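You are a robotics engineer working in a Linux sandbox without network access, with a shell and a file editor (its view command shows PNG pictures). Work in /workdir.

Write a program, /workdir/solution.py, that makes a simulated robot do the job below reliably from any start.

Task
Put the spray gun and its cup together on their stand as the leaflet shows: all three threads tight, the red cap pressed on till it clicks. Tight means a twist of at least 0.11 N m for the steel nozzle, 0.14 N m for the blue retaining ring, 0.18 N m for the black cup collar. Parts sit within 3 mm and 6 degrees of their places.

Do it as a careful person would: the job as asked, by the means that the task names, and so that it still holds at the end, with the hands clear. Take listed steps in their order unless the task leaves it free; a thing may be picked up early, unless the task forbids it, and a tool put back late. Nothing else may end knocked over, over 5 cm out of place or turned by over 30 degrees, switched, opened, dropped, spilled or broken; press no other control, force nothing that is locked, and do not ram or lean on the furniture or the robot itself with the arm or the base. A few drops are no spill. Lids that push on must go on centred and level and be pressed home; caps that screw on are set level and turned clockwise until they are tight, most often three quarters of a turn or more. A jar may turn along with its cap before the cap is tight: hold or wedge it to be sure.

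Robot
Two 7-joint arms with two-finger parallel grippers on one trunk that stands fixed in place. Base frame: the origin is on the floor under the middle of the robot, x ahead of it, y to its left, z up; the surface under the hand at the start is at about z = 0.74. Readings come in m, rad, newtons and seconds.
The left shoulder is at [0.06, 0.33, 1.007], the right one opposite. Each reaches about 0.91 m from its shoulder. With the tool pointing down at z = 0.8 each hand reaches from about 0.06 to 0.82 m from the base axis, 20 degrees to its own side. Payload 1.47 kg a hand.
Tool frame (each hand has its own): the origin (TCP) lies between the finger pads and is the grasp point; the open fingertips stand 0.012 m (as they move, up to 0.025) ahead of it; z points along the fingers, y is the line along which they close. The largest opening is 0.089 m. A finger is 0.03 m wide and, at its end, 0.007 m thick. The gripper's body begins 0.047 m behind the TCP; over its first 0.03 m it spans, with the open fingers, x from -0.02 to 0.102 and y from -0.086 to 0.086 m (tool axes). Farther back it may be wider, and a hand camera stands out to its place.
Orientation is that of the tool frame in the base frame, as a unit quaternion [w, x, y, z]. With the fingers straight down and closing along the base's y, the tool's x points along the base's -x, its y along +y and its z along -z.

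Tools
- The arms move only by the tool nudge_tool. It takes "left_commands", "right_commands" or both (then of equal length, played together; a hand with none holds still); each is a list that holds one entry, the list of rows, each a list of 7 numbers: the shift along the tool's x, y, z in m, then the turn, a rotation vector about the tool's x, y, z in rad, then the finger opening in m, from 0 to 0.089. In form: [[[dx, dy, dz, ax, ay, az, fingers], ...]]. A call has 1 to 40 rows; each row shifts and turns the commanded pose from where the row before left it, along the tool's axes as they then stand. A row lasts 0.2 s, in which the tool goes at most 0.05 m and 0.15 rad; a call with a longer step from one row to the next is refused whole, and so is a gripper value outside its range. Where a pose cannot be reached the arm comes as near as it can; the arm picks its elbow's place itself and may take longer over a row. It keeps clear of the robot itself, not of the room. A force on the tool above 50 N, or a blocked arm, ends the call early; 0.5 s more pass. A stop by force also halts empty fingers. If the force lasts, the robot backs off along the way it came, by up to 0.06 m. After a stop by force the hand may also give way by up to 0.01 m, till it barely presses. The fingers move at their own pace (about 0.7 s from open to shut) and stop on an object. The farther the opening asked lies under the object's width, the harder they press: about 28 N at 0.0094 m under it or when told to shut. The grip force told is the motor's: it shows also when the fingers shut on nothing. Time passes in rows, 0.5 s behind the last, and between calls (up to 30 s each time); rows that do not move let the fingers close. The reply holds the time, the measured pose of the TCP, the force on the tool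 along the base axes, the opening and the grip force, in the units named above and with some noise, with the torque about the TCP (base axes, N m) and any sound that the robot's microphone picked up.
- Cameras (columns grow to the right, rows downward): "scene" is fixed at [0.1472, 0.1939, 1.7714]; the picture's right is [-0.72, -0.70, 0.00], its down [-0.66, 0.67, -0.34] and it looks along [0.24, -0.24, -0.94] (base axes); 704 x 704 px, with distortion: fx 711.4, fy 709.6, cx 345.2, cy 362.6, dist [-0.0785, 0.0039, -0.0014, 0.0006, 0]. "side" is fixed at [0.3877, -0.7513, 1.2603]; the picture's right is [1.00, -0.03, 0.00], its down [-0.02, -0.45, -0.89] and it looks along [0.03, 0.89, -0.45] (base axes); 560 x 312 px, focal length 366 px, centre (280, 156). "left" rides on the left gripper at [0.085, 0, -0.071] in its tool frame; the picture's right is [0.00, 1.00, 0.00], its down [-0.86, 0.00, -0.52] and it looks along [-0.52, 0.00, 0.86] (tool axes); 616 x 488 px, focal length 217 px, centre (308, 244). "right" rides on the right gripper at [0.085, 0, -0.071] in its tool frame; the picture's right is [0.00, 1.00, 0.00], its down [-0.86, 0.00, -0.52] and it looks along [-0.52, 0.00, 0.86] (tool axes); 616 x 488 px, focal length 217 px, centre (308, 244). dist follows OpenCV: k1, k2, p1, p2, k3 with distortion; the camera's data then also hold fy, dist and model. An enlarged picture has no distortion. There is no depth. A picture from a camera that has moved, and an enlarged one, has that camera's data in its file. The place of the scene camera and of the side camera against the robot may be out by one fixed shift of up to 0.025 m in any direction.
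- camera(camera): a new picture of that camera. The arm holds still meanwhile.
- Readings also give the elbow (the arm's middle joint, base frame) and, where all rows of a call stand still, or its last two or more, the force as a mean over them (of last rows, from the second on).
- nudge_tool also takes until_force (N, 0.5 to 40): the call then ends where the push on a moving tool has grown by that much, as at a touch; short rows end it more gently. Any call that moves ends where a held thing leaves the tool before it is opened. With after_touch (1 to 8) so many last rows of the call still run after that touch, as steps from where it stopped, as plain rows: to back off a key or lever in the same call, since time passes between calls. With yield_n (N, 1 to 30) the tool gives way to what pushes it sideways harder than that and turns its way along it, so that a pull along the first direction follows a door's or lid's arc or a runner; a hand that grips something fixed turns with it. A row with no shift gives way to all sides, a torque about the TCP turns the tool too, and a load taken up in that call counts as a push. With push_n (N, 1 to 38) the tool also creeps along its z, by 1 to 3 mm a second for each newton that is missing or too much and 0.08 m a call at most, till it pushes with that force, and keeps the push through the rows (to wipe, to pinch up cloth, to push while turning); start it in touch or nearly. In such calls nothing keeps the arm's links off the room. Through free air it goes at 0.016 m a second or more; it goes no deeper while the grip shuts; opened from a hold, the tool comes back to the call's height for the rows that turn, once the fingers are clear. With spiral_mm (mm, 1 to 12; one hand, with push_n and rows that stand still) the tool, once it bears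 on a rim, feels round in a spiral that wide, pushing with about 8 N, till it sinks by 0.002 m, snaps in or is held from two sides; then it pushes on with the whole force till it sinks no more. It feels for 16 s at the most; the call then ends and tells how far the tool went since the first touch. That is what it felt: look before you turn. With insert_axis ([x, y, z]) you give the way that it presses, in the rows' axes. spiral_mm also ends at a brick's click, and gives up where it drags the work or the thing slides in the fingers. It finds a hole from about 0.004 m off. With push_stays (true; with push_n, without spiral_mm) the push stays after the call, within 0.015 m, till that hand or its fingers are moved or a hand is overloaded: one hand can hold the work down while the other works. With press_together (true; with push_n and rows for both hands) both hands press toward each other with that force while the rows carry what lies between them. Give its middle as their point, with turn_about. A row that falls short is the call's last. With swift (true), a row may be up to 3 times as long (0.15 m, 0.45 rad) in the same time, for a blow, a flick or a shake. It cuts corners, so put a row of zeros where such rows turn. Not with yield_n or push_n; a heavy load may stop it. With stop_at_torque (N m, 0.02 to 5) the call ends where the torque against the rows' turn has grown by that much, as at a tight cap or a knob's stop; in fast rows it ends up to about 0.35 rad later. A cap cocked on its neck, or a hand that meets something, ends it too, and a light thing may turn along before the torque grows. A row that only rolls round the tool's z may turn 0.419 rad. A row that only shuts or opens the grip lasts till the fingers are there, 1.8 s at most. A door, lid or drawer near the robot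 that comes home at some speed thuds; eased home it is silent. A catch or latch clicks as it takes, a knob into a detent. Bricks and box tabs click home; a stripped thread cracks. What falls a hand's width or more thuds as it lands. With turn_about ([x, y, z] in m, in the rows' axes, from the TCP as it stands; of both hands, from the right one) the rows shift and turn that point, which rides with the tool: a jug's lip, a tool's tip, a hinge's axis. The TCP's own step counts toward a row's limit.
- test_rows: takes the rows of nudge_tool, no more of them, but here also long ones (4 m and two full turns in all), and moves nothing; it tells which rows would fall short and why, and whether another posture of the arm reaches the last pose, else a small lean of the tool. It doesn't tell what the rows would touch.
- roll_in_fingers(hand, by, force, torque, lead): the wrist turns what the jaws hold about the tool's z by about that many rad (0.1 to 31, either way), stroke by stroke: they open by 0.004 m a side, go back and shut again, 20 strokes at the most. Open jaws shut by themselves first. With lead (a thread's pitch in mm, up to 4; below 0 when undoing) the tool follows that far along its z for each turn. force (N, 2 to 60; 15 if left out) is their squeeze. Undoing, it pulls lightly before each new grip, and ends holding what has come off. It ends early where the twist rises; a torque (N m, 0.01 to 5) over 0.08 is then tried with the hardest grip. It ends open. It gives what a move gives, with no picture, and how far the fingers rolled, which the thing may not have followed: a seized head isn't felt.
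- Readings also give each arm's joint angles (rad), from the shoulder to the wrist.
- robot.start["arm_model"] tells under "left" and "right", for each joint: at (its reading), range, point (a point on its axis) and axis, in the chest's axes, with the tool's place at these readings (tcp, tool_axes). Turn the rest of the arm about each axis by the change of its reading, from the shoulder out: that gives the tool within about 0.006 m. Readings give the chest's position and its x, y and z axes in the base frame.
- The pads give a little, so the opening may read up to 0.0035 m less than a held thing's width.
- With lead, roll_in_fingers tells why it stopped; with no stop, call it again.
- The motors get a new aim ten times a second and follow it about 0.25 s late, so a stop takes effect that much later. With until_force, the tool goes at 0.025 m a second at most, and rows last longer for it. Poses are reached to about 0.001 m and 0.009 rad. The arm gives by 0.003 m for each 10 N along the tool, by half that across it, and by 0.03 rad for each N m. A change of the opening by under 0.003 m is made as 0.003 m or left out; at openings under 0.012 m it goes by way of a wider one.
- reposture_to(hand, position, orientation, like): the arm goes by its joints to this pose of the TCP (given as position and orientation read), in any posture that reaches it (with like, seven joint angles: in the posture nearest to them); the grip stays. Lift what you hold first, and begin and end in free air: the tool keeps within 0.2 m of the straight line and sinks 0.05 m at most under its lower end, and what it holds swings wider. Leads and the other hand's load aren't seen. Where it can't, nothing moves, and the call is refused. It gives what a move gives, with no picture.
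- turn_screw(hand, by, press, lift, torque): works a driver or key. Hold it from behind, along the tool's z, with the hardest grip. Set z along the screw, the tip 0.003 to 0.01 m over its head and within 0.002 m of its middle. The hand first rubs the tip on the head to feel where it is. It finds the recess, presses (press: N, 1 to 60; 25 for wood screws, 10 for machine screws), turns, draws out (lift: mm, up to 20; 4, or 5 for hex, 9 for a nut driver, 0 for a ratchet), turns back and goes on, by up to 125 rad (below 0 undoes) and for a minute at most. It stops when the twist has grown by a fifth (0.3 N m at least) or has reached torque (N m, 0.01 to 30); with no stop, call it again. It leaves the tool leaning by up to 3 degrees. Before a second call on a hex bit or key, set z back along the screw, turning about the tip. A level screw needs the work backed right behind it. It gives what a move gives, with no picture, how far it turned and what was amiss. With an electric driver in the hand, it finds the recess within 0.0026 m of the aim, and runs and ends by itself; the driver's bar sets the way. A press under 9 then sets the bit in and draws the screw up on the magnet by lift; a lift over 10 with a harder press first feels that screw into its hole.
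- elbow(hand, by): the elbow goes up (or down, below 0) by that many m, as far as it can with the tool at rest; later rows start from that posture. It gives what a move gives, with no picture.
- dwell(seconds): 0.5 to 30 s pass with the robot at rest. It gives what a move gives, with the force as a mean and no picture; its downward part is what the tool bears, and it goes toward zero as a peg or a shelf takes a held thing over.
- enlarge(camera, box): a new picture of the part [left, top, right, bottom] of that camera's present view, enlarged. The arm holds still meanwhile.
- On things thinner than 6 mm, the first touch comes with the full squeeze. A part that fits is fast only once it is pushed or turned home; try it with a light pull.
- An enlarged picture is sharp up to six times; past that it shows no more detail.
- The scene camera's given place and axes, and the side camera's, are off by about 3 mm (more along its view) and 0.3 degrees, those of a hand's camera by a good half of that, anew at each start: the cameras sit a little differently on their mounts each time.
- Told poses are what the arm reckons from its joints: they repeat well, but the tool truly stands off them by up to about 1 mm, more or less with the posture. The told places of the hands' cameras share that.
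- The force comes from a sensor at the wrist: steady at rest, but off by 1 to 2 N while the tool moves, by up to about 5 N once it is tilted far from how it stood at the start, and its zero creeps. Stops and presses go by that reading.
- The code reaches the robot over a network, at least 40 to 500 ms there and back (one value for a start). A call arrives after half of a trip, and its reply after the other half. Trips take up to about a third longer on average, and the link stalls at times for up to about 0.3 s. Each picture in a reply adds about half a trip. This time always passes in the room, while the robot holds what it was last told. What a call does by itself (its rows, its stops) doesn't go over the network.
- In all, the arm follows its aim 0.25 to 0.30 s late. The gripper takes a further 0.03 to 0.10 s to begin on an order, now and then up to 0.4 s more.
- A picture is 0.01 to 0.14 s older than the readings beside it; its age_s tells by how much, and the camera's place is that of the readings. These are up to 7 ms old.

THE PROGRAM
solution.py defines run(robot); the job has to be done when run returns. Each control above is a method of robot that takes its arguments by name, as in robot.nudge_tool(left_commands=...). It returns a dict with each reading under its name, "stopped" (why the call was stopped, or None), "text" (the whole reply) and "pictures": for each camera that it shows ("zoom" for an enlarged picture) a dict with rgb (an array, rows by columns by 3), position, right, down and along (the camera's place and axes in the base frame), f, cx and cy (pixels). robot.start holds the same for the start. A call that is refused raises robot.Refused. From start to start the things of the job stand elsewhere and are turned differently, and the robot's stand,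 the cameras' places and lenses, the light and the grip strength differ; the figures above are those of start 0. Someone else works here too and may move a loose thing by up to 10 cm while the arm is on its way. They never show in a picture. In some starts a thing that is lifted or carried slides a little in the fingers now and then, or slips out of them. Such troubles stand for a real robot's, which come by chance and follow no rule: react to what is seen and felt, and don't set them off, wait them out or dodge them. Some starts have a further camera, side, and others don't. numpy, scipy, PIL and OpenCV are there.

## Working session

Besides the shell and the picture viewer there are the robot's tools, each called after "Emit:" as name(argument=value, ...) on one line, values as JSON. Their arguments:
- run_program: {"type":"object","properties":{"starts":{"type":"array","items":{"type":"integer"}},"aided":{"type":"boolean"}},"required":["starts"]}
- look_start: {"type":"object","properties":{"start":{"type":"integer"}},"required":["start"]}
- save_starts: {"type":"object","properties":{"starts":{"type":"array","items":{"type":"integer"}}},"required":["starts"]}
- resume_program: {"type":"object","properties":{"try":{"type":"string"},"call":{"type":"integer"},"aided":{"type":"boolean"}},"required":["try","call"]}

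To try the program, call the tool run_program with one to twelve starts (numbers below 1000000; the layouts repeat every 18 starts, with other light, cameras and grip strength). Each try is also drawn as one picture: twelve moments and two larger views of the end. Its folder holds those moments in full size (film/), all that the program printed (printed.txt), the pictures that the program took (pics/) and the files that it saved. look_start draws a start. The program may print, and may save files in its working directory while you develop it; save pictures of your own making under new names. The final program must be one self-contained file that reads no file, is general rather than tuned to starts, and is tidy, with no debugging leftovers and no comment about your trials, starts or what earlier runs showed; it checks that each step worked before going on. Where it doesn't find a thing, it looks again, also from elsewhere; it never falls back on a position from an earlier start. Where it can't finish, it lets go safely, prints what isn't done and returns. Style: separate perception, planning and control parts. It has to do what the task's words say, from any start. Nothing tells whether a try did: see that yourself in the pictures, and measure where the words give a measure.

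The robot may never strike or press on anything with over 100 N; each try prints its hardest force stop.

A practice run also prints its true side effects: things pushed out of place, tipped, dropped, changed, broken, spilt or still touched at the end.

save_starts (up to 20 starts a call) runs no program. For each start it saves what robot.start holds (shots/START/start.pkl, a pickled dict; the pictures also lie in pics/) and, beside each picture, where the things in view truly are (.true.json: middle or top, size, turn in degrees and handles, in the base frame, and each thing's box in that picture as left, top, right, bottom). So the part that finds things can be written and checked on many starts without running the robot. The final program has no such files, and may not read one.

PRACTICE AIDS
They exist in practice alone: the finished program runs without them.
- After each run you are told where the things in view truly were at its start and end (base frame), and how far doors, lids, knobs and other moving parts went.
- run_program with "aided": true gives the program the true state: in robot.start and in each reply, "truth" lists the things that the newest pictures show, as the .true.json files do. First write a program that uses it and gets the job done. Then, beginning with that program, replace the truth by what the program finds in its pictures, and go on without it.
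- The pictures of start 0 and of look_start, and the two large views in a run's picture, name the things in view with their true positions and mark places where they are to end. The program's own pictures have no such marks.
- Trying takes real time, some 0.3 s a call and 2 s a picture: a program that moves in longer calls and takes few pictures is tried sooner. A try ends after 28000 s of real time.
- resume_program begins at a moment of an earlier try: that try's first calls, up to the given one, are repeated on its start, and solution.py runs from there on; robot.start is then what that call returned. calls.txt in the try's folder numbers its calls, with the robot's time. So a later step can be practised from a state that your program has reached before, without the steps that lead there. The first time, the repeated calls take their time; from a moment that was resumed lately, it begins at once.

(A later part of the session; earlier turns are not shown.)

```bash
cd /workdir && cat src/h_grasp.py src/k_arm.py
```

```text
# =============================================================================
# Planning: how to take a part and how to put it down
# =============================================================================

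TRAVEL = 0.932          # nothing that is carried hangs lower than this
FINGER_GAP = 0.005
SQUEEZE = 0.006         # by which the fingers are asked to close on a part
ROLLS = np.linspace(Reach.ROLL_MARGIN, 2 * np.pi - Reach.ROLL_MARGIN, 25)


def clearance(tool, boxes, obstacles):
    """The least distance of the obstacles from boxes that are brought in along the tool's axis."""
    points = tool.inward(obstacles)[:, None]
    outside = np.maximum(np.maximum(boxes[:, 0] - [0, 0, 1] - points, points - boxes[:, 1]), 0)
    return float(norm(outside).min(initial=1.0))


def nearby(obstacles, point, above):
    """The obstacles that a hand working at a point could meet."""
    distance, height = norm((obstacles - point)[:, :2]), obstacles[:, 2] - point[2]
    return obstacles[(obstacles[:, 2] > above) & (distance < np.clip(0.075 + 3 * height, 0.075, 0.2))]


@dataclass
class Grasp:
    """A hand's way to a part that stands upright: from the gate by the near pose to the pose that holds it."""

    reach: Reach
    axes: np.ndarray
    aside: float            # of the part's axis from the middle of the pads
    part: Part
    tips: float             # height of the fingertips over the part's foot

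    @property
    def lean(self):
        return Pose(np.zeros(3), self.axes).tilt

    @property
    def opening(self):
        return self.part.width + 2 * FINGER_GAP

    def holding(self, foot):
        tips = max(self.tips, min(self.tips, self.part.ledge) + 0.015 * np.sin(self.lean))
        return Pose(foot + UP * tips - self.axes @ [self.aside, 0, fingertip_lead(self.part.width)], self.axes)

    def near(self, foot):
        rise = self.part.shape.height - self.tips + 0.016
        return self.holding(foot).shifted(-self.axes[:, 2] * rise)

    def gate(self, foot):
        return self.reach.drawn_in(self.holding(foot).shifted(-self.axes[:, 2] * (TRAVEL - foot[2]) / np.cos(self.lean)))

    def room(self, foot, obstacles):
        """How far the hand, and the part on its way up, stay from the obstacles."""
        hand = np.concatenate([hand_boxes(self.opening), hand_boxes(self.part.width)[:2]])
        near, gate = self.near(foot), self.gate(foot)
        gaps = [clearance(self.holding(foot), hand, obstacles)]
        if self.lean > 0 or norm((gate.origin - near.origin)[:2]) > MM:
            load = self.holding(foot).inward(foot) + np.array([[-1, -1, -1], [1, 1, 0]]) * self.part.shape.radius
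            gaps += [clearance(near.shifted(share * (gate.origin - near.origin)), np.append(hand, [load], 0), obstacles)
                     for share in (0.2, 0.4, 0.6)]
        return min(gaps)


def plan_grasp(part, foot, home, obstacles, reaches, rolls, upright_only=False):
    """The best way to take a part that stands at a foot; None if there is none.

    Best is an upright hand that also reaches the part's home, then room to spare, then little turning of the wrist.
    """
    perched = part.perch > 0 and abs(foot[2] - BENCH - part.perch) < MM
    tips = part.tips if perched else max(part.tips, 0)
    obstacles = nearby(obstacles, foot, foot[2] + (tips - 2 * MM if tips < 0 else 2 * MM))
    serves = [reach.spare(reach.pose(home + UP * (part.entry + part.tips + 0.045), np.pi)) > 0 for reach in reaches]
    best, least = None, np.inf
    for lean in np.radians([0] if upright_only else [0, 7, -7, 14, -14, 21, -21, 28, -28]):
        for aside in (0, 0.005, -0.005) if lean or not part.twist else (0,):
            for reach, present, served in zip(reaches, rolls, serves):
                for roll in ROLLS if served or not upright_only else ():
                    upright = reach.pose(foot, roll).axes
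                    grasp = Grasp(reach, turn(upright[:, 1] * lean) @ upright, aside, part, tips)
                    cost = (6 * (lean != 0 or not served) + 8 * abs(lean) + 200 * abs(aside)
                            + 0.15 * abs(roll - present) + 6 * norm((foot - reach.shoulder)[:2]))
                    if cost + 1.5 >= least or min(reach.spare(grasp.holding(foot)), reach.spare(grasp.near(foot))) < 0:
                        continue
                    room = grasp.room(foot, obstacles)
                    cost += 0.03 / np.clip(room, MM / 10, 0.02)
                    if room > 2.5 * MM and cost < least:
                        best, least = grasp, cost
    return best


def plan_placing(part, held, foot, obstacles, reach, present, rise, sweep=0.0, headings=np.arange(0, 6.28, 0.2)):
    """The pose in which to bring a part (held at a pose in the hand) down by a rise to a foot; None if there is none.

    The hand must also be free to turn it on, clockwise, through a sweep.
    """
    obstacles = nearby(obstacles[norm((obstacles - foot)[:, :2]) > 0.033], foot, foot[2])
    hand, best, least = hand_boxes(part.width + 2 * FINGER_GAP), None, np.inf
    for angle in headings:
        poses = [Pose(foot, turn(UP * (angle - more))) for more in np.arange(0, sweep + 0.1, 0.2)]
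        tools = [pose * held.inverse() for pose in poses]
        roll = reach.roll_of(tools[0])
        if ROLLS[0] <= roll <= ROLLS[-1] - sweep and reach.spare(tools[0].shifted(UP * rise)) > 0:
            room = min(clearance(tool, hand, obstacles) for tool in tools)
            cost = 0.15 * abs(roll - present) + 0.03 / np.clip(room, MM / 10, 0.02) + 5 * tools[0].tilt
            if room > 2.5 * MM and cost < least:
                best, least = poses[0], cost
    return best


def free_spots(part, bench, reaches):
    """Places on the bench that each arm reaches with an upright hand, the roomiest first."""
    spots = bench.stand.outward(grid_over(BENCH_TOP + [[0.06], [-0.06]], 0.02, BENCH)).reshape(-1, 3)
    far = np.max([norm((spots - reach.shoulder)[:, :2]) for reach in reaches], axis=0)
    spots = spots[(far < 0.68) & (spots[:, 0] > 0.32)]
    room = cKDTree(bench.obstacles(part)[:, :2]).query(spots[:, :2])[0] - part.shape.radius
    order = np.argsort(0.03 * norm(spots - bench.home(part.home)) - np.minimum(room, 0.06))
    return spots[order][room[order] > 0.015]


def plan_cup_hold(stand, seat):
    """The hand's pose that holds the cup by its wall: across the stand, from the robot's side, nearly level."""
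    across = stand.axes[:, 1] * np.sign(stand.axes[:, 1] @ seat)
    upright = tool_axes(np.arctan2(across[1], across[0]))
    axes = turn(upright[:, 1] * np.radians(70)) @ upright
    return Pose(seat + UP * 0.034 - axes[:, 2] * 0.017, axes)


def plan_collar_hold(cup_hold, collar, turned):
    """The other hand's pose on the collar, leaning away from the hand at the cup and turned clockwise by an angle."""
    upright = tool_axes(heading_and_lean(cup_hold.axes)[0] - turned)
    axes = turn(upright[:, 1] * np.radians(-15)) @ upright
    return Pose(collar + UP * (COLLAR.tips + 0.003) - axes[:, 2] * fingertip_lead(COLLAR.width), axes)


# =============================================================================
# Control: one arm with its hand and camera
# =============================================================================

class Trouble(Exception):
    """A step did not go as planned."""


class Link:
    """The robot's controls, with its newest readings and all that it has heard."""

    def __init__(self, robot):
        self.robot, self.start = robot, robot.start
        self.readings, self.sounds = dict(robot.start), []

    def call(self, control, **arguments):
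        try:
            reply = getattr(self.robot, control)(**arguments)
        except self.robot.Refused as refusal:
            raise Trouble(f"{control} was refused: {refusal}") from refusal
        self.readings.update(reply)
        self.sounds += [line for line in reply["text"].splitlines() if line.startswith("heard")]
        return reply

    @property
    def heard_click(self):
        return any("snap" in sound or "click" in sound for sound in self.sounds)


class Arm:
    """Moves one hand along straight lines and takes pictures with its camera."""

    def __init__(self, link, side):
        self.link, self.side = link, side
        self.reach = Reach(side, link.start["arm_model"][side], link.start["chest position"])
        self.lens = link.start["pictures"][side]
        self.mount_error = np.zeros(6)
        self.asked_opening = min(self.opening, WIDE_OPEN)
        self.camera_in_tool = self.pose.inverse() * Pose(self.lens["position"], camera_axes(self.lens))

    # ---- readings ----

    def reading(self, name):
        return np.array(self.link.readings[f"{self.side}_{name}"], float)

    @property
    def pose(self):
        w, x, y, z = self.reading("orientation")
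        return Pose(self.reading("position"), Rotation.from_quat([x, y, z, w]).as_matrix())

    @property
    def opening(self):
        return float(self.reading("gripper_width"))

    @property
    def grips(self):
        return self.reading("finger_force") > 4 and self.opening > 1.5 * MM

    @property
    def twist(self):
        return float(self.reading("torque")[2])

    @property
    def roll(self):
        """The wrist's roll, with the whole turns taken from its joint."""
        by_joint = np.pi + self.reading("joint angles")[6] * (1 if self.side == "right" else -1)
        return by_joint + wrap(self.reach.roll_of(self.pose) - by_joint)

    # ---- pictures ----

    def _view(self, picture):
        """The camera's place is reckoned from the tool's, so that both share the arm's error."""
        placed = {**picture, "position": self.pose.outward(self.camera_in_tool.origin)}
        return View(placed, self.pose, self.opening, self.mount_error)

    def enlarge(self, centre, width):
        """An enlarged picture of the part of the camera's view that is so many pixels wide."""
        size = np.array(self.lens["rgb"].shape[1::-1])
        half = size * np.clip(width / size[0], 1 / 6, 1) / 2
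        centre = np.clip(centre, half, size - half)
        box = np.round(np.concatenate([centre - half, centre + half])).astype(int).tolist()
        return self._view(self.link.call("enlarge", camera=self.side, box=box)["pictures"]["zoom"])

    def look_at(self, point, radius):
        """An enlarged picture of a ball in space."""
        local = (self.pose * self.camera_in_tool).inward(point)
        depth = max(local[2], 0.03)
        centre = np.array([self.lens["cx"], self.lens["cy"]]) + self.lens["f"] * local[:2] / depth
        return self.enlarge(centre, 2.6 * self.lens["f"] * radius * norm(local) / depth ** 2)

    def tiles(self):
        """Four enlargements that cover the bench from a survey pose."""
        focal, centre = self.lens["f"], np.array([self.lens["cx"], self.lens["cy"]])
        outward = 1 if self.side == "left" else -1
        return [self.enlarge(centre + focal * np.array([across * outward, down]), 0.945 * focal)
                for across in (-0.66, 0.25) for down in (-0.75, -0.105)]

    # ---- motion ----

    def rows(self, waypoints, step=0.04):
        """Rows that lead through the waypoints and keep the wrist within its range."""
        rows, last, roll = [], self.pose, self.roll
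        for goal in waypoints:
            for pose in self.reach.between(last, roll, goal, step):
                move = last.inverse() * pose
                rows.append([*move.origin.tolist(), *turn_vector(move.axes).tolist(), self.asked_opening])
                last = pose
            roll = self.reach.roll_towards(goal, roll)
        return rows

    def still(self, count):
        return [[0.0] * 6 + [self.asked_opening]] * count

    def play(self, rows, **options):
        """Play rows; returns why they were stopped, or None."""
        for first in range(0, len(rows), 40):
            options[f"{self.side}_commands"] = [rows[first:first + 40]]
            stopped = self.link.call("nudge_tool", **options)["stopped"]
            if stopped:
                return stopped
        return None

    def move(self, *waypoints, step=0.04):
        """Go through free air."""
        for _ in range(3):
            stopped = self.play(self.rows(waypoints, step) + self.still(2))
            miss = self.pose.inverse() * waypoints[-1]
            if stopped:
                raise Trouble(f"the {self.side} arm was stopped: {stopped}")
            if norm(miss.origin) < 3 * MM and norm(turn_vector(miss.axes)) < 0.03:
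                return
            waypoints = waypoints[-1:]
        raise Trouble(f"the {self.side} arm fell short by {norm(miss.origin):.3f} m")

    def settle(self, goal, tolerance=0.35 * MM):
        """Come as close to a nearby pose as the joints allow."""
        for _ in range(4):
            miss = self.pose.inverse() * goal
            if norm(miss.origin * [1, 1, 0.5]) < tolerance and norm(turn_vector(miss.axes)) < 0.008:
                return
            self.play(self.rows([goal]) + self.still(1))

    def feel(self, goal, force, step=2 * MM):
        """Go slowly towards a pose till the push has grown by a force; tells whether it did."""
        return self.play(self.rows([goal], step) + self.still(2), until_force=force) is not None

    def back_off(self, distance):
        self.move(self.reach.drawn_in(self.pose.shifted(-self.pose.axes[:, 2] * distance)))

    def raise_elbow(self):
        """An elbow that has swung out winds up the arm's first joint, the more so if the upper arm leans back."""
        joints = self.reading("joint angles")
        if abs(joints[2]) > (0.25 if joints[1] < 0.1 else 0.55):
            self.link.call("elbow", hand=self.side, by=0.3)

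    def set_opening(self, opening):
        self.asked_opening = float(np.clip(opening, 0, WIDE_OPEN))
        self.play(self.still(3))
```

```bash
cd /workdir && cat src/m_job.py
```

```text
# =============================================================================
# Control: moving about the bench and keeping track of it
# =============================================================================

SURVEY_PLACES = {"left": (0.49, 0.22, 1.15), "right": (0.49, -0.14, 1.15)}
SURVEY_SHIFTS = ((0, 0, 0), (0.04, 0.04, 0), (0.06, -0.04, 0), (-0.03, 0.02, 0))
PARKING_PLACES = {"left": (0.33, 0.42, 1.08), "right": (0.33, -0.42, 1.08)}


@dataclass
class Load:
    """A part in a hand."""

    arm: Arm
    part: Part
    gripped: Pose           # the part's pose in the tool's frame as the fingers closed
    marks: Marks = None
    slide: float = 0.0

    @property
    def held(self):
        return self.gripped * Pose(-UP * self.slide)

    @property
    def tips(self):
        return self.held.inward([0, 0, fingertip_lead(self.part.width)])[2]

    @property
    def pose(self):
        return self.arm.pose * self.held

    def tool_for(self, pose):
        return pose * self.held.inverse()

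    def look(self):
        return self.arm.look_at(self.pose.outward(self.part.middle), self.part.size + 0.008)


class Station:
    """Both arms at the bench: they look it over, fetch parts and set them down."""

    def __init__(self, robot):
        self.link = Link(robot)
        self.arms = [Arm(self.link, side) for side in ("left", "right")]
        self.reaches = [arm.reach for arm in self.arms]
        self.survey_shifts = cycle(np.array(SURVEY_SHIFTS))
        self.bench = None
        self.homes = {}         # the gun and the seat, as each arm reckons them
        self.load = None

    # ---- moving about ----

    def cross(self, arm, goal, hang=0.025):
        """Go to a pose by way of the travel height."""
        level = TRAVEL + hang
        if arm.pose.origin[2] < level - 5 * MM:
            arm.move(arm.reach.drawn_in(arm.pose.at_height(level)))
        arm.raise_elbow()
        over = [arm.reach.drawn_in(goal.at_height(level))] if goal.origin[2] < level - 5 * MM else []
        arm.move(*over, goal)

    def hover(self, arm, point, roll):
        self.cross(arm, arm.reach.drawn_in(arm.reach.pose([*point[:2], TRAVEL + 0.025], roll)))

    def park(self, arm):
        place = PARKING_PLACES[arm.side]
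        if norm(arm.pose.origin - place) > 0.02:
            self.cross(arm, arm.reach.pose(place, np.clip(arm.roll, ROLLS[0], ROLLS[-1])))

    def other(self, arm):
        return self.arms[arm is self.arms[0]]

    # ---- looking the bench over ----

    def overviews(self):
        """A picture of the whole bench from each hand; each time from other places."""
        shift = next(self.survey_shifts)
        for arm in sorted(self.arms, key=lambda arm: arm.pose.origin[2]):
            self.cross(arm, Pose(SURVEY_PLACES[arm.side] + shift, TOOL_DOWN))
        return [Overview(arm.tiles()) for arm in self.arms]

    def calibrate(self, arm, overview):
        """Find the camera's error on its mount, and the gun and the seat, by looking at them from all round."""
        self.park(self.other(arm))
        gun, seat = self.bench.home("gun"), self.bench.home("seat")
        views = [(overview, 0), (overview, 1)]
        rolls = np.linspace(0.6, 2 * np.pi - 0.6, 4)
        for roll in rolls if arm.roll < np.pi else rolls[::-1]:
            self.hover(arm, (gun + seat) / 2, roll)
            views += [(arm.look_at(gun - 0.01 * UP, 0.03), 0), (arm.look_at(seat, 0.045), 1)]
        result = calibrate(views, [(GUN_HEAD, gun), (CUP_SEAT, seat)])
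        if result is None:
            raise Trouble("the views of the stand do not agree")
        arm.mount_error, (gun, seat) = result
        self.homes[arm] = {"gun": gun, "seat": seat}

    def map_bench(self):
        overviews = self.overviews()
        stand = find_stand(overviews)
        if stand is None:
            raise Trouble("the stand was not found")
        self.bench = Bench(stand)
        for arm, overview in zip(self.arms, overviews):
            self.calibrate(arm, overview)
            overview.camera = overview.corrected(arm.mount_error)
        gun, seat = (np.mean([self.homes[arm][name] for arm in self.arms], axis=0) for name in ("gun", "seat"))
        self.bench.stand = Pose(gun * [1, 1, 0], turn(UP * np.arctan2(*(seat - gun)[1::-1])))
        self.bench.survey(overviews, LEAFLET_ORDER)
        if len(self.bench.loose) < len(LEAFLET_ORDER):
            self.survey()

    def survey(self):
        self.bench.survey(self.overviews(), [part for part in LEAFLET_ORDER if not self.bench.is_on_stand(part)])

    # ---- fetching a part ----

    def plan_grasp(self, part, foot, upright_only=False):
        return plan_grasp(part, foot, self.bench.home(part.home), self.bench.obstacles(part), self.reaches,
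                          [arm.roll for arm in self.arms], upright_only)

    def sight(self, arm, part, views, slack):
        """Add a close view of a loose part and correct its place by it."""
        foot = self.bench.loose.pop(part).origin
        views.append(arm.look_at(foot + part.middle, part.size + slack))
        heights = set(np.round([foot[2], BENCH, BENCH + part.perch, self.bench.surface_at(foot)], 4))
        fit = measure_part(views, part, Pose(foot), slack, heights, self.bench.solids_near(foot))
        if fit is None:
            raise Trouble(f"the {part.name} is not where it was")
        self.bench.loose[part] = fit.pose
        return fit.pose.origin

    def take(self, part):
        """Pick a loose part up and lift it to the travel height."""
        if part not in self.bench.loose:
            raise Trouble(f"the {part.name} was not found")
        foot = self.bench.loose[part].origin
        grasp = self.plan_grasp(part, foot)
        if grasp is None:
            raise Trouble(f"there is no room for the fingers at the {part.name}")
        arm = self.arms[self.reaches.index(grasp.reach)]
        self.park(self.other(arm))
        arm.asked_opening = grasp.opening
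        self.cross(arm, grasp.gate(foot))
        views = []
        arm.move(grasp.near(self.sight(arm, part, views, 0.012)))
        foot = self.sight(arm, part, views, 0.004)
        self.close_on(arm, grasp, Pose(foot, turn(UP * horn_heading(views, Pose(foot))) if part is AIR_CAP else None))
        arm.move(arm.pose.shifted(UP * 0.015), grasp.near(foot).shifted(UP * 0.005), grasp.gate(foot))

    def close_on(self, arm, grasp, pose):
        """Go down round a part from the near pose and grip it."""
        part, foot = grasp.part, pose.origin
        arm.settle(grasp.near(foot), 1.5 * MM)
        if not arm.feel(grasp.holding(foot), 8, 5 * MM):
            arm.settle(grasp.holding(foot), (0.35 if part.twist else 0.6) * MM)
            arm.set_opening(part.width - SQUEEZE)
        if not (arm.grips and part.fits_between(arm.opening)):
            arm.set_opening(grasp.opening)
            arm.move(grasp.near(foot))
            raise Trouble(f"the fingers did not close on the {part.name}")
        del self.bench.loose[part]
        self.load = Load(arm, part, arm.pose.inverse() * pose)
        self.load.gripped.origin[1] = 0
        self.load.marks = Marks(self.load.look(), part.shape, self.load.pose)

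    def check_grip(self):
        if not (self.load.arm.grips and self.load.part.fits_between(self.load.arm.opening)):
            raise Trouble(f"the {self.load.part.name} has slipped")

    def follow_slide(self):
        """See how far the held part has slid down in the fingers."""
        self.check_grip()
        slide, match = self.load.marks.slide(self.load.look())
        if match < 0.22:
            raise Trouble(f"the {self.load.part.name} has turned in the fingers")
        self.load.slide = slide if abs(slide) > 0.8 * MM else 0.0

    def regrip(self):
        """Take a part that has slid, and that now bears on something, at the usual height again."""
        arm, part = self.load.arm, self.load.part
        if self.load.slide > 1.5 * MM:
            arm.set_opening(part.width + 2 * FINGER_GAP)
            arm.settle(arm.pose.shifted(-UP * self.load.slide))
            arm.set_opening(part.width - SQUEEZE)
            self.load.slide = 0.0

    # ---- setting it down ----

    def carry(self, pose):
        hang = max(self.load.arm.pose.origin[2] - self.load.pose.origin[2], 0.025)
        self.cross(self.load.arm, self.load.tool_for(pose), hang)

    def let_go(self):
        """Open the hand and draw it clear of the part."""
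        arm, part = self.load.arm, self.load.part
        arm.set_opening(part.width + 2 * FINGER_GAP)
        self.load = None
        arm.back_off(part.shape.height - part.tips + 0.016)

    def set_aside(self):
        """Stand the held part on a free place of the bench, where an upright hand can take it anew."""
        arm, part = self.load.arm, self.load.part
        for spot in free_spots(part, self.bench, self.reaches)[:30]:
            pose = plan_placing(part, self.load.held, spot, self.bench.obstacles(), arm.reach, arm.roll, 0.03)
            if pose and self.plan_grasp(part, spot, upright_only=True):
                self.carry(pose.shifted(UP * 0.022))
                arm.feel(self.load.tool_for(pose.shifted(-UP * 0.005)), 3)
                self.bench.loose[part] = Pose([*self.load.pose.origin[:2], BENCH])
                self.let_go()
                return
        raise Trouble(f"there is no free place for the {part.name}")

    def empty_hand(self):
        if self.load and self.load.arm.grips:
            self.set_aside()
        self.load = None


# =============================================================================
# Control: the job
# =============================================================================

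ATTEMPTS = 5
COLLAR_STROKE = 1.8


def persist(step, recover=lambda: None):
    """Do a step; after trouble, recover and do it again, a few times."""
    for attempt in range(ATTEMPTS):
        try:
            if attempt:
                recover()
            return step()
        except Trouble as trouble:
            if attempt == ATTEMPTS - 1:
                raise
            print(f"Trying again: {trouble}.")


class Job(Station):
    """Puts the parts together."""

    def __init__(self, robot):
        super().__init__(robot)
        self.to_do = [f"fit the {part.name}" for part in LEAFLET_ORDER]

    def assemble(self):
        persist(self.map_bench)
        for part in LEAFLET_ORDER:
            self.install(part)
            self.to_do.pop(0)

    def install(self, part):
        persist(lambda: self.fit(part), self.recover)
        if part is COLLAR:
            persist(self.tighten_collar)

    def recover(self):
        self.empty_hand()
        self.survey()

    def retire(self):
        """Put down what is still held and draw both hands clear."""
        for step in [self.empty_hand] + [lambda arm=arm: self.park(arm) for arm in self.arms]:
            try:
                step()
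            except Trouble as trouble:
                print(f"While clearing up: {trouble}.")

    # ---- bringing a part to its place ----

    def fit(self, part):
        self.take(part)
        place = self.plan_fitting()
        if place is None:
            self.set_aside()
            self.take(part)
            place = self.plan_fitting()
        if place is None:
            raise Trouble(f"the hand does not reach the place of the {part.name}")
        arm = self.load.arm
        self.carry(place.at_height(self.bench.top_at(part.home) + 0.010))
        self.follow_slide()
        self.link.sounds.clear()
        self.lower(place)
        finishes = {NOZZLE: self.screw_on_gun, RING: self.screw_on_gun, COLLAR: self.run_collar_down, RED_CAP: self.press_on}
        if part in finishes:
            self.regrip()
        finishes.get(part, self.let_go)()
        self.confirm(arm, part)
        self.bench.fitted.append(part)

    def plan_fitting(self):
        """The pose in which the held part goes to its place; None if the hand cannot bring it there as it holds it."""
        arm, part = self.load.arm, self.load.part
        if arm.pose.tilt > 0.05:
            return None
        foot = self.homes[arm][part.home] + UP * max(part.rest, part.room - self.load.tips)
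        options = {"sweep": COLLAR_STROKE} if part is COLLAR else {}
        if part is AIR_CAP:
            options = {"headings": self.bench.stand_heading + np.array([0, np.pi])}
        rise = self.bench.top_at(part.home) + 0.010 - foot[2]
        return plan_placing(part, self.load.held, foot, self.bench.obstacles(), arm.reach, arm.roll, rise, **options)

    def lower(self, place):
        """Lower the held part, which hangs over its place, till it bears on what takes it or the fingers have no room."""
        load, arm, part = self.load, self.load.arm, self.load.part
        home = self.homes[arm][part.home][2]
        bears = home + (part.entry if part.twist else part.rest)
        arm.settle(load.tool_for(place.at_height(self.bench.top_at(part.home) + 0.004)))
        for _ in range(3):
            lowest = home + part.room - load.tips
            if arm.feel(load.tool_for(place.at_height(max(bears - 0.003, lowest))), 5):
                self.follow_slide()
            self.check_grip()
            if load.pose.origin[2] < max(bears, lowest) + 0.0025:
                return
            arm.play(arm.still(3), push_n=6, spiral_mm=3)
            place = load.pose
        raise Trouble(f"the {part.name} does not go on")

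    def confirm(self, arm, part):
        """See that a part sits in its place, if need be from several sides. The needle's height shows the spring's."""
        if part is SPRING:
            return
        place = Pose(self.homes[arm][part.home] + UP * part.rest)
        for roll in (None, 1.5, np.pi, 4.8):
            if roll:
                self.hover(arm, place.origin, roll)
            view = arm.look_at(place.outward(part.middle), max(part.size + 0.012, 0.03))
            rise, support = height_on_axis(view, part, place, self.bench.solids_near(place.origin))
            if support > 0.4 and abs(rise) < 3.3 * MM:
                return
        if support > 0.5:
            self.bench.loose[part] = place.shifted(UP * rise)
        raise Trouble(f"the {part.name} does not sit in its place")

    # ---- the threads on the gun ----

    def roll_on(self, angle, torque):
        """Turn the held part in the fingers; tells how far, and whether the twist rose to the torque."""
        arm = self.load.arm
        reply = self.link.call("roll_in_fingers", hand=arm.side, by=angle, force=20, lead=PITCH / MM, torque=torque)
        arm.asked_opening = self.load.part.width + 2 * FINGER_GAP
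        return reply["fingers rolled"], "torque asked" in (reply["stopped"] or "")

    def screw_on_gun(self):
        arm, part = self.load.arm, self.load.part
        turned, tight = 0.0, False
        for _ in range(4):
            rolled, tight = self.roll_on(max(THREAD_TURN + 2 - turned, 2), 1.3 * part.twist)
            turned += rolled
            if tight:
                break
        for _ in range(2):
            tight |= self.roll_on(0.6, 1.9 * part.twist)[1]
        if not tight or turned < THREAD_TURN - 3:
            self.link.call("roll_in_fingers", hand=arm.side, by=-turned - 1, force=20, lead=-PITCH / MM)
            arm.set_opening(part.width - SQUEEZE)
            raise Trouble(f"the {part.name} did not screw home")
        self.let_go()

    # ---- the collar ----

    def run_collar_down(self):
        """Spin the collar down its thread, pressing a little so that the cup stays behind."""
        def rows(count, opening, advance=0.0, angle=0.0):
            return [[0, 0, advance / count, 0, 0, angle / count, opening]] * count

        arm, press, lead = self.load.arm, 0.002, PITCH * COLLAR_STROKE / (2 * np.pi)
        shut, clear = COLLAR.width - 0.007, COLLAR.width + 0.008
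        forth = rows(1, shut) + rows(1, shut, press) + rows(6, shut, angle=COLLAR_STROKE) + rows(1, shut, lead - press)
        back = rows(1, shut) + rows(1, clear) + rows(5, clear, angle=-COLLAR_STROKE) + rows(1, clear)
        for stroke in range(int(THREAD_TURN / COLLAR_STROKE) + 2):
            if arm.play(back + forth if stroke else forth):
                break
        self.let_go()

    def tighten_collar(self):
        """One hand holds the cup while the other turns the collar tight."""
        holder, turner = sorted(self.arms, key=lambda arm: -norm(arm.reach.shoulder - self.bench.home("seat")))
        hold = plan_cup_hold(self.bench.stand, self.homes[holder]["seat"])
        before = hold.shifted(-hold.axes[:, 2] * 0.055)
        self.park(turner)
        holder.asked_opening = CUP.width + 0.018
        upright = Pose(before.at_height(1.0).origin, tool_axes(heading_and_lean(hold.axes)[0]))
        self.cross(holder, holder.reach.drawn_in(upright))
        holder.move(before.at_height(0.95), before)
        try:
            if holder.feel(hold, 6, 5 * MM):
                raise Trouble("the fingers met something at the cup")
            holder.set_opening(CUP.width - 0.008)
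            self.turn_collar(turner, holder, hold)
        finally:
            holder.set_opening(CUP.width + 0.018)
            holder.move(before, before.at_height(0.95))
            self.park(holder)

    def turn_collar(self, turner, holder, hold):
        collar = self.homes[turner]["seat"] + UP * COLLAR.rest
        grips = [plan_collar_hold(hold, collar, angle) for angle in np.arange(-0.35, 0.36, 0.07)]
        above = grips[0].shifted(-grips[0].axes[:, 2] * 0.045)
        turner.asked_opening = COLLAR.width + 0.010
        self.cross(turner, above)
        try:
            if turner.feel(grips[0], 6, 5 * MM):
                raise Trouble("the fingers met something at the collar")
            if not any(self.collar_stroke(turner, holder, grips) for _ in range(12)):
                raise Trouble("the collar did not get tight")
        finally:
            turner.set_opening(COLLAR.width + 0.010)
            turner.move(above)
            self.park(turner)

    def collar_stroke(self, turner, holder, grips):
        """Turn the collar through the grips step by step; tells whether both wrists felt it get tight."""
        turner.asked_opening = COLLAR.width + 0.010
        turner.play(turner.still(2))
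        turner.move(grips[0])
        unloaded, twists = turner.twist - holder.twist, [0.0]
        turner.set_opening(0)
        for grip, next_grip in zip(grips, grips[1:]):
            move = grip.inverse() * next_grip
            turner.play([[*move.origin.tolist(), *turn_vector(move.axes).tolist(), 0]])
            twists.append((turner.twist - holder.twist - unloaded) / 2)
            if min(twists[-2:]) > 1.6 * COLLAR.twist:
                return True
        return False

    # ---- the red cap ----

    def push_till_click(self, arm, forces):
        for force in forces:
            if not self.link.heard_click:
                arm.play(arm.still(8), push_n=force)
        return self.link.heard_click

    def press_on(self):
        """Press the cap till it clicks: first in the grip and, if that is too weak, with the fingertips on its top."""
        arm, cap = self.load.arm, self.load.pose
        arm.set_opening(0)
        clicked = self.push_till_click(arm, (11, 14))
        self.let_go()
        if not clicked:
            arm.set_opening(0)
            on_top = Pose(cap.origin + UP * (RED_CAP.shape.height + fingertip_lead(0)), arm.pose.axes)
            arm.move(on_top.shifted(UP * 0.006))
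            arm.feel(on_top.shifted(-UP * 0.003), 4)
            clicked = self.push_till_click(arm, (18, 25, 32))
            arm.back_off(0.015)
        if not clicked:
            self.bench.loose[RED_CAP] = Pose(cap.origin)
            raise Trouble("the red cap did not click")


def run(robot):
    job = Job(robot)
    try:
        job.assemble()
    except Trouble as trouble:
        print(f"Giving up: {trouble}.")
    job.retire()
    print(f"Not done: {', '.join(job.to_do)}." if job.to_do else "The gun and its cup are assembled.")
```

```bash
cd /workdir && cat t22.sh; cat t22.py; cat devlog.py; cat ex10.py; cat dv.py; ls runs | tail -60
```

```text
cd /workdir; export OMP_NUM_THREADS=1 OPENBLAS_NUM_THREADS=1; (python3 t22.py 0 "$@" > a.txt 2>&1 & python3 t22.py 1 "$@" > b.txt 2>&1; wait); cat a.txt b.txt | sort -k2,2; python3 -c "
import cv2,numpy as np;cv2.imwrite('pics/fit.png',np.concatenate([cv2.imread('pics/fit%d.png'%k) for k in(0,1)]))"
from dv import *
import re,ast,time
N={p.name:p for p in LEAFLET_ORDER};cases=[]
for f in sorted(glob.glob('runs/026_*/log.txt')):
    L=open(f).read()
    for m in re.finditer(r"DROP (.*?) from .*?-> \((\[.*?\]), 'tilt', (\d+).*\n.*look (v\d+)\n(?:.*\n)??.*look (v\d+)",L):
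        cases.append((f[:-7],N[m[1]],np.array(ast.literal_eval(m[2]))/1000,int(m[3]),m[4],m[5]))
cases.sort(key=lambda c:c[1].name)
half=int(sys.argv[1]);sel=sys.argv[2:] 
cases=[c for c in cases if not sel or any(k in c[1].name for k in sel)]
ims=[];rng=np.random.default_rng(0)
for d,part,c,tilt,a,b in cases[half::2]:
    V=[lj(d+a),lj(d+b)];t=time.time()
    T=[t for t in pickle.load(open(d+b+'.pkl','rb'))['truth'] if t['name']==part.name]
    if T: c=np.array(T[0]['centre'])
    F=fit_anyhow(V,part,c+rng.uniform(-.006,.006,3),0.01,[]);ft=np.degrees(np.arccos(F.pose.axes[2,2]))
    s='%s %s tilt %d/%d sc %.2f'%(d[-4:-1],part.name.split()[-1],tilt,ft,F.support)
    print(s,'err',np.round(1000*(F.pose.outward(part.middle)-c),1),'low %.1f'%(1000*(F.pose.origin[2]-part.shape.hang(F.pose.axes)-BENCH)),'sup %.2f'%support(V,part.shape,F.pose),'%ds'%(time.time()-t),flush=True)
    ims+=[overlay(v,part.shape,F.pose,size=235,text=s,pad=1.4) for v in V]
while len(ims)%8: ims.append(0*ims[0])
cv2.imwrite('pics/fit%d.png'%half,np.concatenate([np.concatenate(ims[i:i+8],1) for i in range(0,len(ims),8)]))

import pickle, time, base64
np.set_printoptions(precision=2, suppress=True, linewidth=200)
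NCALL = [0]; LINK = [None]
def mm(x): return np.round(np.asarray(x) * 1000, 1).tolist()
LOG = open('log.txt', 'w')
def log(*a): print('[%d]' % NCALL[0], *a, flush=True, file=LOG)
def dump(name, v):
    cv2.imwrite(name + '.jpg', np.ascontiguousarray(np.clip(v.rgb, 0, 255).astype('uint8')[:, :, ::-1]), [1, 97])
    pickle.dump(dict(pic={k: x for k, x in v.picture.items() if k != 'rgb'}, tool=(v.tool.origin, v.tool.axes), opening=v.opening, camera=(v.camera.origin, v.camera.axes), truth=LINK[0].readings.get('truth')), open(name + '.pkl', 'wb'))
_call = Link.call
TRACE = open('trace.txt', 'w')
def call(self, control, **k):
    LINK[0] = self
    r = _call(self, control, **k); NCALL[0] += 1
    t = r.get('text', ''); side = k.get('hand') or k.get('camera') or ('left' if 'left_commands' in k else 'right'); R = self.readings
    print(NCALL[0], R['clock'], control, side, mm(R[side + '_position']), 'w', R[side + '_gripper_width'], R[side + '_finger_force'], 'F', R[side + '_contact_force'], 'T', R[side + '_torque'], 'J', R[side + '_joint angles'], file=TRACE, flush=True)
    if control not in ('enlarge', 'nudge_tool', 'camera', 'elbow') or 'short' in t or r.get('stopped') and 'as much as was asked' not in r['stopped'] or 'heard' in t or 'spiral_mm' in k or 'push_n' in k:
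        log('   ', control, side, '|', ' '.join(l for l in t.split('\n') if not l.startswith(('left_', 'right_', 'chest', 'truth', 'clock', 'left joints allow', 'right joints allow')))[:500], '| F', R[side + '_contact_force'])
    return r
Link.call = call
_enlarge = Arm.enlarge
def enlarge(self, c, w):
    v = _enlarge(self, c, w); v.name = 'v%03d' % NCALL[0]; dump(v.name, v); return v
Arm.enlarge = enlarge
def truth_of(part):
    for t in LINK[0].readings.get('truth', []):
        if t['name'] == part.name: return t
def tfoot(t): return np.r_[t['centre'][:2], t['foot_top_z'][0]]
_measure = measure_part
def measure_part(views, part, guess, *a):
    f = _measure(views, part, guess, *a); t = truth_of(part)
    log('  measure', part.name, views[-1].name, None if f is None else (mm(f.pose.origin), 'shift', mm(f.pose.origin - guess.origin), round(f.support, 2)), 'true', t and (mm(tfoot(t) - (f.pose if f else guess).origin), t['tilt']))
    return f
_cal = calibrate
def calibrate(*a):
    r = _cal(*a); log('calibrate', r and (mm(r[0]), mm(r[1]))); return r
_plan = plan_grasp
def plan_grasp(part, foot, home, ob, *a, **k):
    g = _plan(part, foot, home, ob, *a, **k)
    log('plan', part.name, mm(foot), g and '%s roll %.1f lean %d aside %d room %d' % (g.reach.side, g.reach.roll_of(g.holding(foot)), np.degrees(g.lean) + .5, g.aside * 1000, min(99, 1000 * g.room(foot, nearby(ob, foot, foot[2] + (g.tips - .002 if g.tips < 0 else .002))))), 't', LINK[0].readings['clock'])
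    return g
def save_state(job, name, **more):
    b = job.bench
    P = lambda p: p and (p.origin, p.axes)
    pickle.dump(dict(call=NCALL[0], stand=P(b.stand), loose={k.name: P(v) for k, v in b.loose.items()}, fitted=[k.name for k in b.fitted], block=P(b.block),
        sheets=[s.astype('f4') for s in b.sheets], clutter=b.clutter.astype('f4'), homes=[job.homes[a] for a in job.arms], err=[a.mount_error for a in job.arms],
        asked=[a.asked_opening for a in job.arms], start={k: v for k, v in job.link.start.items() if k in ('arm_model', 'chest position')},
        lens=[{k: v for k, v in a.lens.items() if k != 'rgb'} for a in job.arms], cam=[P(a.camera_in_tool) for a in job.arms], more=more), open('state_%s.pkl' % name, 'wb'))
    log('state', name)
def load_job(robot, blob):
    import zlib
    s = pickle.loads(zlib.decompress(base64.b64decode(blob))); N = {p.name: p for p in LEAFLET_ORDER}
    class R:
        Refused = robot.Refused
        start = {**robot.start, **s['start'], 'pictures': {side: {**s['lens'][i], 'rgb': np.zeros((488, 616, 3), 'uint8')} for i, side in enumerate(('left', 'right'))}}
        def __getattr__(self, k): return getattr(robot, k)
    job = Job(R()); NCALL[0] = s['call']; LINK[0] = job.link
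    for i, a in enumerate(job.arms):
        a.mount_error, a.asked_opening, a.camera_in_tool = s['err'][i], s['asked'][i], Pose(*s['cam'][i]); job.homes[a] = s['homes'][i]
    b = job.bench = Bench(Pose(*s['stand'])); b.loose = {N[k]: Pose(*v) for k, v in s['loose'].items()}; b.fitted = [N[k] for k in s['fitted']]
    b.block = s['block'] and Pose(*s['block']); b.sheets, b.clutter = s['sheets'], s['clutter']
    return job, s['more']
_slide = Marks.slide
def slide(self, view):
    r = _slide(self, view); L = JOB[0].load; t = truth_of(L.part)
    log('  in hand', L.part.name, view.name, 'w', L.arm.opening, 'slide %.1f match %.2f' % (r[0] * 1000, r[1]), 'true', t and (mm(L.arm.pose.inward(tfoot(t)) - L.gripped.origin), t['tilt']))
    return r
Marks.slide = slide
JOB = [None]; _init = Job.__init__
def init(self, robot):
    JOB[0] = self; _init(self, robot)
Job.__init__ = init
_height = height_on_axis
def height_on_axis(view, part, place, others):
    r = _height(view, part, place, others); t = truth_of(part)
    log('  fitted', part.name, view.name, 'rise %.1f support %.2f' % (r[0] * 1000, r[1]), 'true', t and (mm(tfoot(t) - place.origin), t['tilt'], t['yaw']), *([truth_of(AIR_CAP) and truth_of(AIR_CAP)['yaw']] if part is RING else []), *([round(np.degrees(horn_heading([view], place)))] if part in (AIR_CAP,) else []))
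    return r
_lower = Job.lower
def lower(self, place):
    try: _lower(self, place)
    finally:
        if self.load: log('  lowered', mm(self.load.pose.origin - self.homes[self.load.arm][self.load.part.home]), 'F', self.load.arm.reading('contact_force'))
Job.lower = lower
_install = Job.install
def install(self, part):
    if part in self.bench.fitted: return
    save_state(self, part.name.split()[-2] + '_' + part.name.split()[-1]); _install(self, part)
Job.install = install
_tighten = Job.tighten_collar
def tighten_collar(self):
    save_state(self, 'tighten'); _tighten(self)
Job.tighten_collar = tighten_collar
_survey = Bench.survey
def survey(self, overviews, parts):
    _survey(self, overviews, parts)
    log('survey: missing', [p.name for p in parts if p not in self.loose], 'sheets', len(self.sheets), 'clutter', len(self.clutter), 'block', self.block is not None)
Bench.survey = survey
_print = print
def print(*a, **k):
    if 'file' in k: return _print(*a, **k)
    log('PRINT', *a); _print('[%d]' % NCALL[0], *a, **k)
_stroke = Job.collar_stroke
def collar_stroke(self, turner, holder, grips):
    play = turner.play; tw = []
    def p(rows, **k):
        r = play(rows, **k); tw.append((turner.twist, holder.twist)); return r
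    turner.play = p
    try: r = _stroke(self, turner, holder, grips)
    finally: del turner.play
    log('  stroke', tw, 'F', turner.reading('contact_force'), holder.reading('contact_force'), holder.reading('joint angles'))
    return r
Job.collar_stroke = collar_stroke
if 'BLOB' in globals():
    _Job = Job
    def run(robot):
        job, more = load_job(robot, BLOB); job.map_bench = lambda: None
        if 'experiment' in globals(): return experiment(job)
        try: job.assemble()
        except Trouble as trouble: print('Giving up', trouble)
        job.retire()

def run(robot):
    job = Job(robot); job.map_bench()
    rng = np.random.default_rng(int(robot.start['left_position'][0] * 1e5))
    for part in LEAFLET_ORDER:
        try:
            foot = job.bench.loose[part].origin.copy()
            job.take(part); arm = job.load.arm; gate = arm.pose
            over = arm.reach.drawn_in(Pose([*job.bench.home(part.home)[:2], gate.origin[2]], gate.axes))
            arm.move(over); job.follow_slide()
            if rng.random() < 0.6: arm.move(gate, gate.shifted(-UP * rng.uniform(0.04, 0.14)))
            else: arm.move(gate.shifted(rng.uniform(0.1, 0.6) * (over.origin - gate.origin)))
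            job.follow_slide(); at = job.load.pose.origin
            arm.set_opening(part.width + 0.006); job.load = None
        except (Trouble, KeyError) as t:
            print('NATURAL', part.name, t)
            if not job.load:
                job.survey(); continue
            arm = job.load.arm; at = job.load.pose.origin; log('  at', mm(at), 'from', mm(foot)); arm.set_opening(0.08); job.load = None
        job.link.call('dwell', seconds=1.0); arm.asked_opening = 0.05
        job.hover(arm, at, arm.roll); job.link.call('camera', camera=arm.side); t = truth_of(part)
        if not t: job.link.call('camera', camera='scene'); t = truth_of(part)
        log('DROP', part.name, 'from', mm(at), '->', t and (mm(t['centre']), 'tilt', t['tilt'], 'foot', t['foot_top_z'][0], 'went %d' % (1000 * norm((t['centre'] - at)[:2]))))
        if t and t['tilt'] > 8 and t['centre'][2] > 0.7:
            try:
                c = np.array(t['centre']); r = np.clip(arm.roll, 1.0, 5.2)
                for roll in (r, r + (1.5 if r < 3.1 else -1.5)):
                    job.hover(arm, c, roll); log('  look', arm.look_at(c, part.size + 0.03).name)
            except Trouble as e: log(e)
        if t: job.bench.sheets.append(np.array(t['centre']) + part.size * unit(rng.normal(size=(200, 3))) * [1, 1, .7])
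    log('overviews'); job.overviews(); job.retire()
import glob,pickle,sys
exec(''.join(open(f).read() for f in sorted(glob.glob('/workdir/src/[a-y]_*.py'))))
from rect import grid
CAM_IN_TOOL=Pose([0.085,0,-0.071],np.array([[0,1,0],[-0.8566,0,-0.516],[-0.516,0,0.8566]]).T)
def loadview(f,opening=0.0887,err=np.zeros(6)):
    p=pickle.load(open(f,'rb'))
    if isinstance(p,dict):
        cam=Pose(p['position'],np.stack([p['right'],p['down'],p['along']],1))
        return View(p,cam*CAM_IN_TOOL.inverse(),opening,err)
    return p
def overlay(view,shape,pose,others=(),size=450,text='',pad=1.35,gamma=0.75):
    pts,n,found,tr=snap(view,shape,pose,0.4*MM,others)
    allp=view.project(pose.outward(shape.edges(pose.inward(view.camera.origin))[0]))
    c=(allp.min(0)+allp.max(0))/2;h=(allp.max(0)-allp.min(0)).max()/2*pad;k=size/2/h
    M=np.array([[k,0,size/2-k*(c[0]-.5)-.5],[0,k,size/2-k*(c[1]-.5)-.5]])
    im=cv2.warpAffine(np.ascontiguousarray(view.rgb[:,:,::-1]),M,(size,size),flags=cv2.INTER_CUBIC)
    im=(255*(im/255.)**gamma).astype('uint8')
    for p,t in zip(view.project(pose.outward(pts)),tr):
        q=(p-c)*k+size/2-.5
        cv2.circle(im,(int(q[0]*16),int(q[1]*16)),12,(0,255,0) if t>0.5 else (255,0,255),-1,cv2.LINE_AA,4)
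    cv2.putText(im,text,(2,12),0,0.45,(0,0,0),3);cv2.putText(im,text,(2,12),0,0.45,(0,255,255))
    return im
def lv(f,err=None):
    d=pickle.load(open(f,'rb'));v=View(d['pic'],Pose(*d['tool']),d['opening'],np.zeros(6) if err is None else err)
    if err is None: v.camera=Pose(*d['camera'])
    return v
def lj(f):
    d=pickle.load(open(f+'.pkl','rb'));v=View({**d['pic'],'rgb':cv2.imread(f+'.jpg')[:,:,::-1].copy()},Pose(*d['tool']),d['opening'],np.zeros(6));v.camera=Pose(*d['camera']);return v
np.set_printoptions(precision=2,suppress=True,linewidth=200)
002_start3
003_start5
004_start5
005_start5
006_start3
007_start11
008_start11
009_start0
009_start1
009_start2
009_start3
009_start4
009_start6
009_start7
009_start8
010_start2
011_start2
012_start2
013_start2
014_start8
015_start8
016_start8
017_start8
018_start8
019_start8
020_start8
021_start8
022_start8
023_start8
024_start8
025_start0
025_start11
025_start3
025_start6
026_start101
026_start102
026_start103
026_start104
026_start105
026_start106
026_start107
026_start108
027_start109
027_start112
027_start113
027_start115
027_start117
027_start118
027_start120
027_start121
027_start122
027_start123
027_start124
027_start125
```

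```bash
cd /workdir && cat t18.py; cat t17.py; cat mkresume.py; cat lg.sh; cat mont.py; cat runs/027_start113/printed.txt | head -40
```

```text
# offline survey + plan test on logged runs: t18.py RUN...
from dv import *
from t17 import tiles,truths
from truth import truth
import time,re,ast,os
def setup(run,first=None):
    log=open(f'runs/{run}/log.txt').read()
    cal=[ast.literal_eval(m) for m in re.findall(r'calibrate (\(.*\))',log)][:2]
    ks=sorted(int(os.path.basename(f)[1:-4]) for f in glob.glob(f'runs/{run}/v*.jpg'))
    firsts=[k for k in ks if all(k+i in ks for i in range(8)) and k-1 not in ks]
    first=firsts[0] if first is None else firsts[first]
    O=[Overview(tiles(run,first)),Overview(tiles(run,first+4))]
    if first==firsts[0]:
        for o,c in zip(O,cal): o.camera=o.corrected(np.array(c[0])/1000)
    gun,seat=np.mean([c[1] for c in cal],0)/1000
    B=Bench(Pose(gun*[1,1,0],turn(UP*np.arctan2(*(seat-gun)[1::-1]))))
    return O,B,truths(run,first),firsts
def tf(t): return np.r_[t['centre'][:2],t['foot_top_z'][0]]
if __name__=='__main__':
  for run in sys.argv[1:]:
    O,B,T,_=setup(run);s=int(run.split('start')[1])%18
    T={**truth(s),**T}
    st=pickle.load(open(f'shots/{s}/start.pkl','rb'))
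    R=[Reach(h,st['arm_model'][h],st['chest position']) for h in('left','right')]
    t=time.time();B.survey(O,LEAFLET_ORDER)
    print(run,'L',s,'survey',round(time.time()-t),[(p.name,np.round(1000*(B.loose[p].origin-tf(T[p.name]))) if p in B.loose else None) for p in LEAFLET_ORDER if p not in B.loose or norm(B.loose[p].origin-tf(T[p.name]))>0.005],len(B.sheets),B.block is not None)
    out=[];t=time.time()
    for p in LEAFLET_ORDER: B.loose[p]=Pose(tf(T[p.name]))
    for p in LEAFLET_ORDER:
        f=B.loose[p].origin;ob=B.obstacles(p);g=plan_grasp(p,f,B.home(p.home),ob,R,[3.1,3.1])
        out.append(p.name.split()[-1][:4]+(' NONE' if g is None else ' %s l%d a%d c%d'%(g.reach.side[0],np.degrees(g.lean)+.5,g.aside*1000,min(99,1000*g.room(f,nearby(ob,f,f[2] + (g.tips - .002 if g.tips < 0 else .002)))))))
        del B.loose[p];B.fitted.append(p)
    print('  ',' | '.join(out),round(time.time()-t),flush=True)
from dv import *
import os,time
def tiles(run,first): return [lj(f'runs/{run}/v%03d'%k) for k in range(first,first+4)]
def truths(run,first):
    T={}
    for k in range(first,first+8):
        for t in pickle.load(open(f'runs/{run}/v%03d.pkl'%k,'rb'))['truth'] or []: T[t['name']]=t
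    return T
if __name__=='__main__':
    run=sys.argv[1];first=int(sys.argv[2])
    O=[Overview(tiles(run,first)),Overview(tiles(run,first+4))]
    ims=[]
    for o in O:
        im=np.ascontiguousarray(np.clip(o.rgb,0,255).astype('uint8')[:,:,::-1]);ims.append(im)
    stand=find_stand(O);B=Bench(stand)
    S=find_sheets(O,B.bodies())
    for o,im in zip(O,ims):
        for s in S:
            h=cv2.convexHull(np.round(o.project(s*[1,1,0]+UP*BENCH)).astype(np.int32));cv2.polylines(im,[h],True,(0,0,255),2)
    h=min(i.shape[0] for i in ims)
    out=np.concatenate([i[:h] for i in ims],1);print(out.shape)
    cv2.imwrite('pics/ov.png',cv2.resize(out,None,fx=1900/out.shape[1],fy=1900/out.shape[1],interpolation=cv2.INTER_AREA))
import sys,pickle,zlib,base64,glob
f=glob.glob(f'/workdir/runs/{sys.argv[1]}*/state_*{sys.argv[2]}.pkl')[0];b=open(f,'rb').read()
open('/workdir/blob.py','w').write('\nBLOB = %r\n'%base64.b64encode(zlib.compress(b)).decode())
print(f,'call',pickle.loads(b)['call'])
#!/bin/bash
d=$(ls -d /workdir/runs/$1* | tail -1); cut -c1-${2:-330} $d/log.txt | sed -e 's/the force on the tool changed by as much as was asked; the commanded pose now lies on the row.s line, as far along as the tool got/touch/' -e 's/nudge_tool //'
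import sys
from PIL import Image, ImageDraw
def mont(out,files,cols,size=None,label=True):
    ims=[Image.open(f).convert('RGB') for f in files]
    if size: ims=[im.resize((size,int(size*im.height/im.width)),Image.LANCZOS) for im in ims]
    w=max(i.width for i in ims);h=max(i.height for i in ims)
    W=Image.new('RGB',(w*cols,h*((len(ims)+cols-1)//cols)))
    for i,im in enumerate(ims):
        if label: ImageDraw.Draw(im).text((2,2),files[i].split('/')[-1][:-4],fill=(255,255,0))
        W.paste(im,((i%cols)*w,(i//cols)*h))
    W.save(out)
if __name__=='__main__':
    mont('/workdir/pics/'+sys.argv[1]+'.png',sys.argv[4:],int(sys.argv[2]),int(sys.argv[3]))
[141] Trying again: the right arm was stopped: stopped in row 6 (right hand): the held thing left the tool; the commanded pose is now the measured one.
[154] Trying again: the steel nozzle was not found.
[166] Trying again: the steel nozzle was not found.
[177] Trying again: the steel nozzle was not found.
[187] Giving up: the steel nozzle was not found.
[190] Not done: fit the steel nozzle, fit the brass air cap, fit the blue retaining ring, fit the grey outer cup, fit the white cup liner, fit the green strainer, fit the yellow cup lid, fit the black cup collar, fit the red spout cap.
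```

```bash
cd /workdir && grep -h -E "DROP|NATURAL" runs/026_*/log.txt | sed -e 's/from \[[^]]*\]//' | cut -c1-140 | sort -k3,5 | awk '{ $1=""; print }' | sed -e "s/'//g" | column -c 200 | head -70; for d in runs/027_* runs/025_*; do grep -B3 "left the tool" $d/log.txt | grep plan | sed "s|^|$d |" | cut -c1-130; done
```

```text
runs/027_start109 [145] plan brass air cap [414.7, -86.6, 740.0] right roll 5.0 lean 0 aside 0 room 24 t 318.7
runs/027_start109 [206] plan blue retaining ring [393.2, -100.6, 740.0] right roll 2.0 lean 0 aside 0 room 40 t 422.4
runs/027_start112 [259] plan green strainer [601.6, 83.7, 740.0] left roll 1.8 lean 0 aside 0 room 9 t 589.6
runs/027_start113 [128] plan steel nozzle [540.5, -255.7, 740.0] right roll 1.1 lean 0 aside 0 room 25 t 199.9
runs/027_start115 [39] plan needle spring [376.2, -173.4, 740.0] right roll 5.7 lean 0 aside 0 room 51 t 69.3
runs/027_start120 [54] plan paint needle [403.8, 1.9, 746.0] left roll 0.6 lean 0 aside 0 room 4 t 99.1
runs/027_start121 [307] plan black cup collar [601.4, 317.8, 740.0] left roll 5.4 lean 0 aside 0 room 51 t 715.9
runs/027_start124 [208] plan grey outer cup [638.3, 207.2, 740.0] left roll 5.7 lean 0 aside 0 room 44 t 505.3
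runs/027_start124 [327] plan black cup collar [424.6, 232.7, 740.0] left roll 5.2 lean 0 aside 0 room 41 t 691.9bash: column: command not found
```

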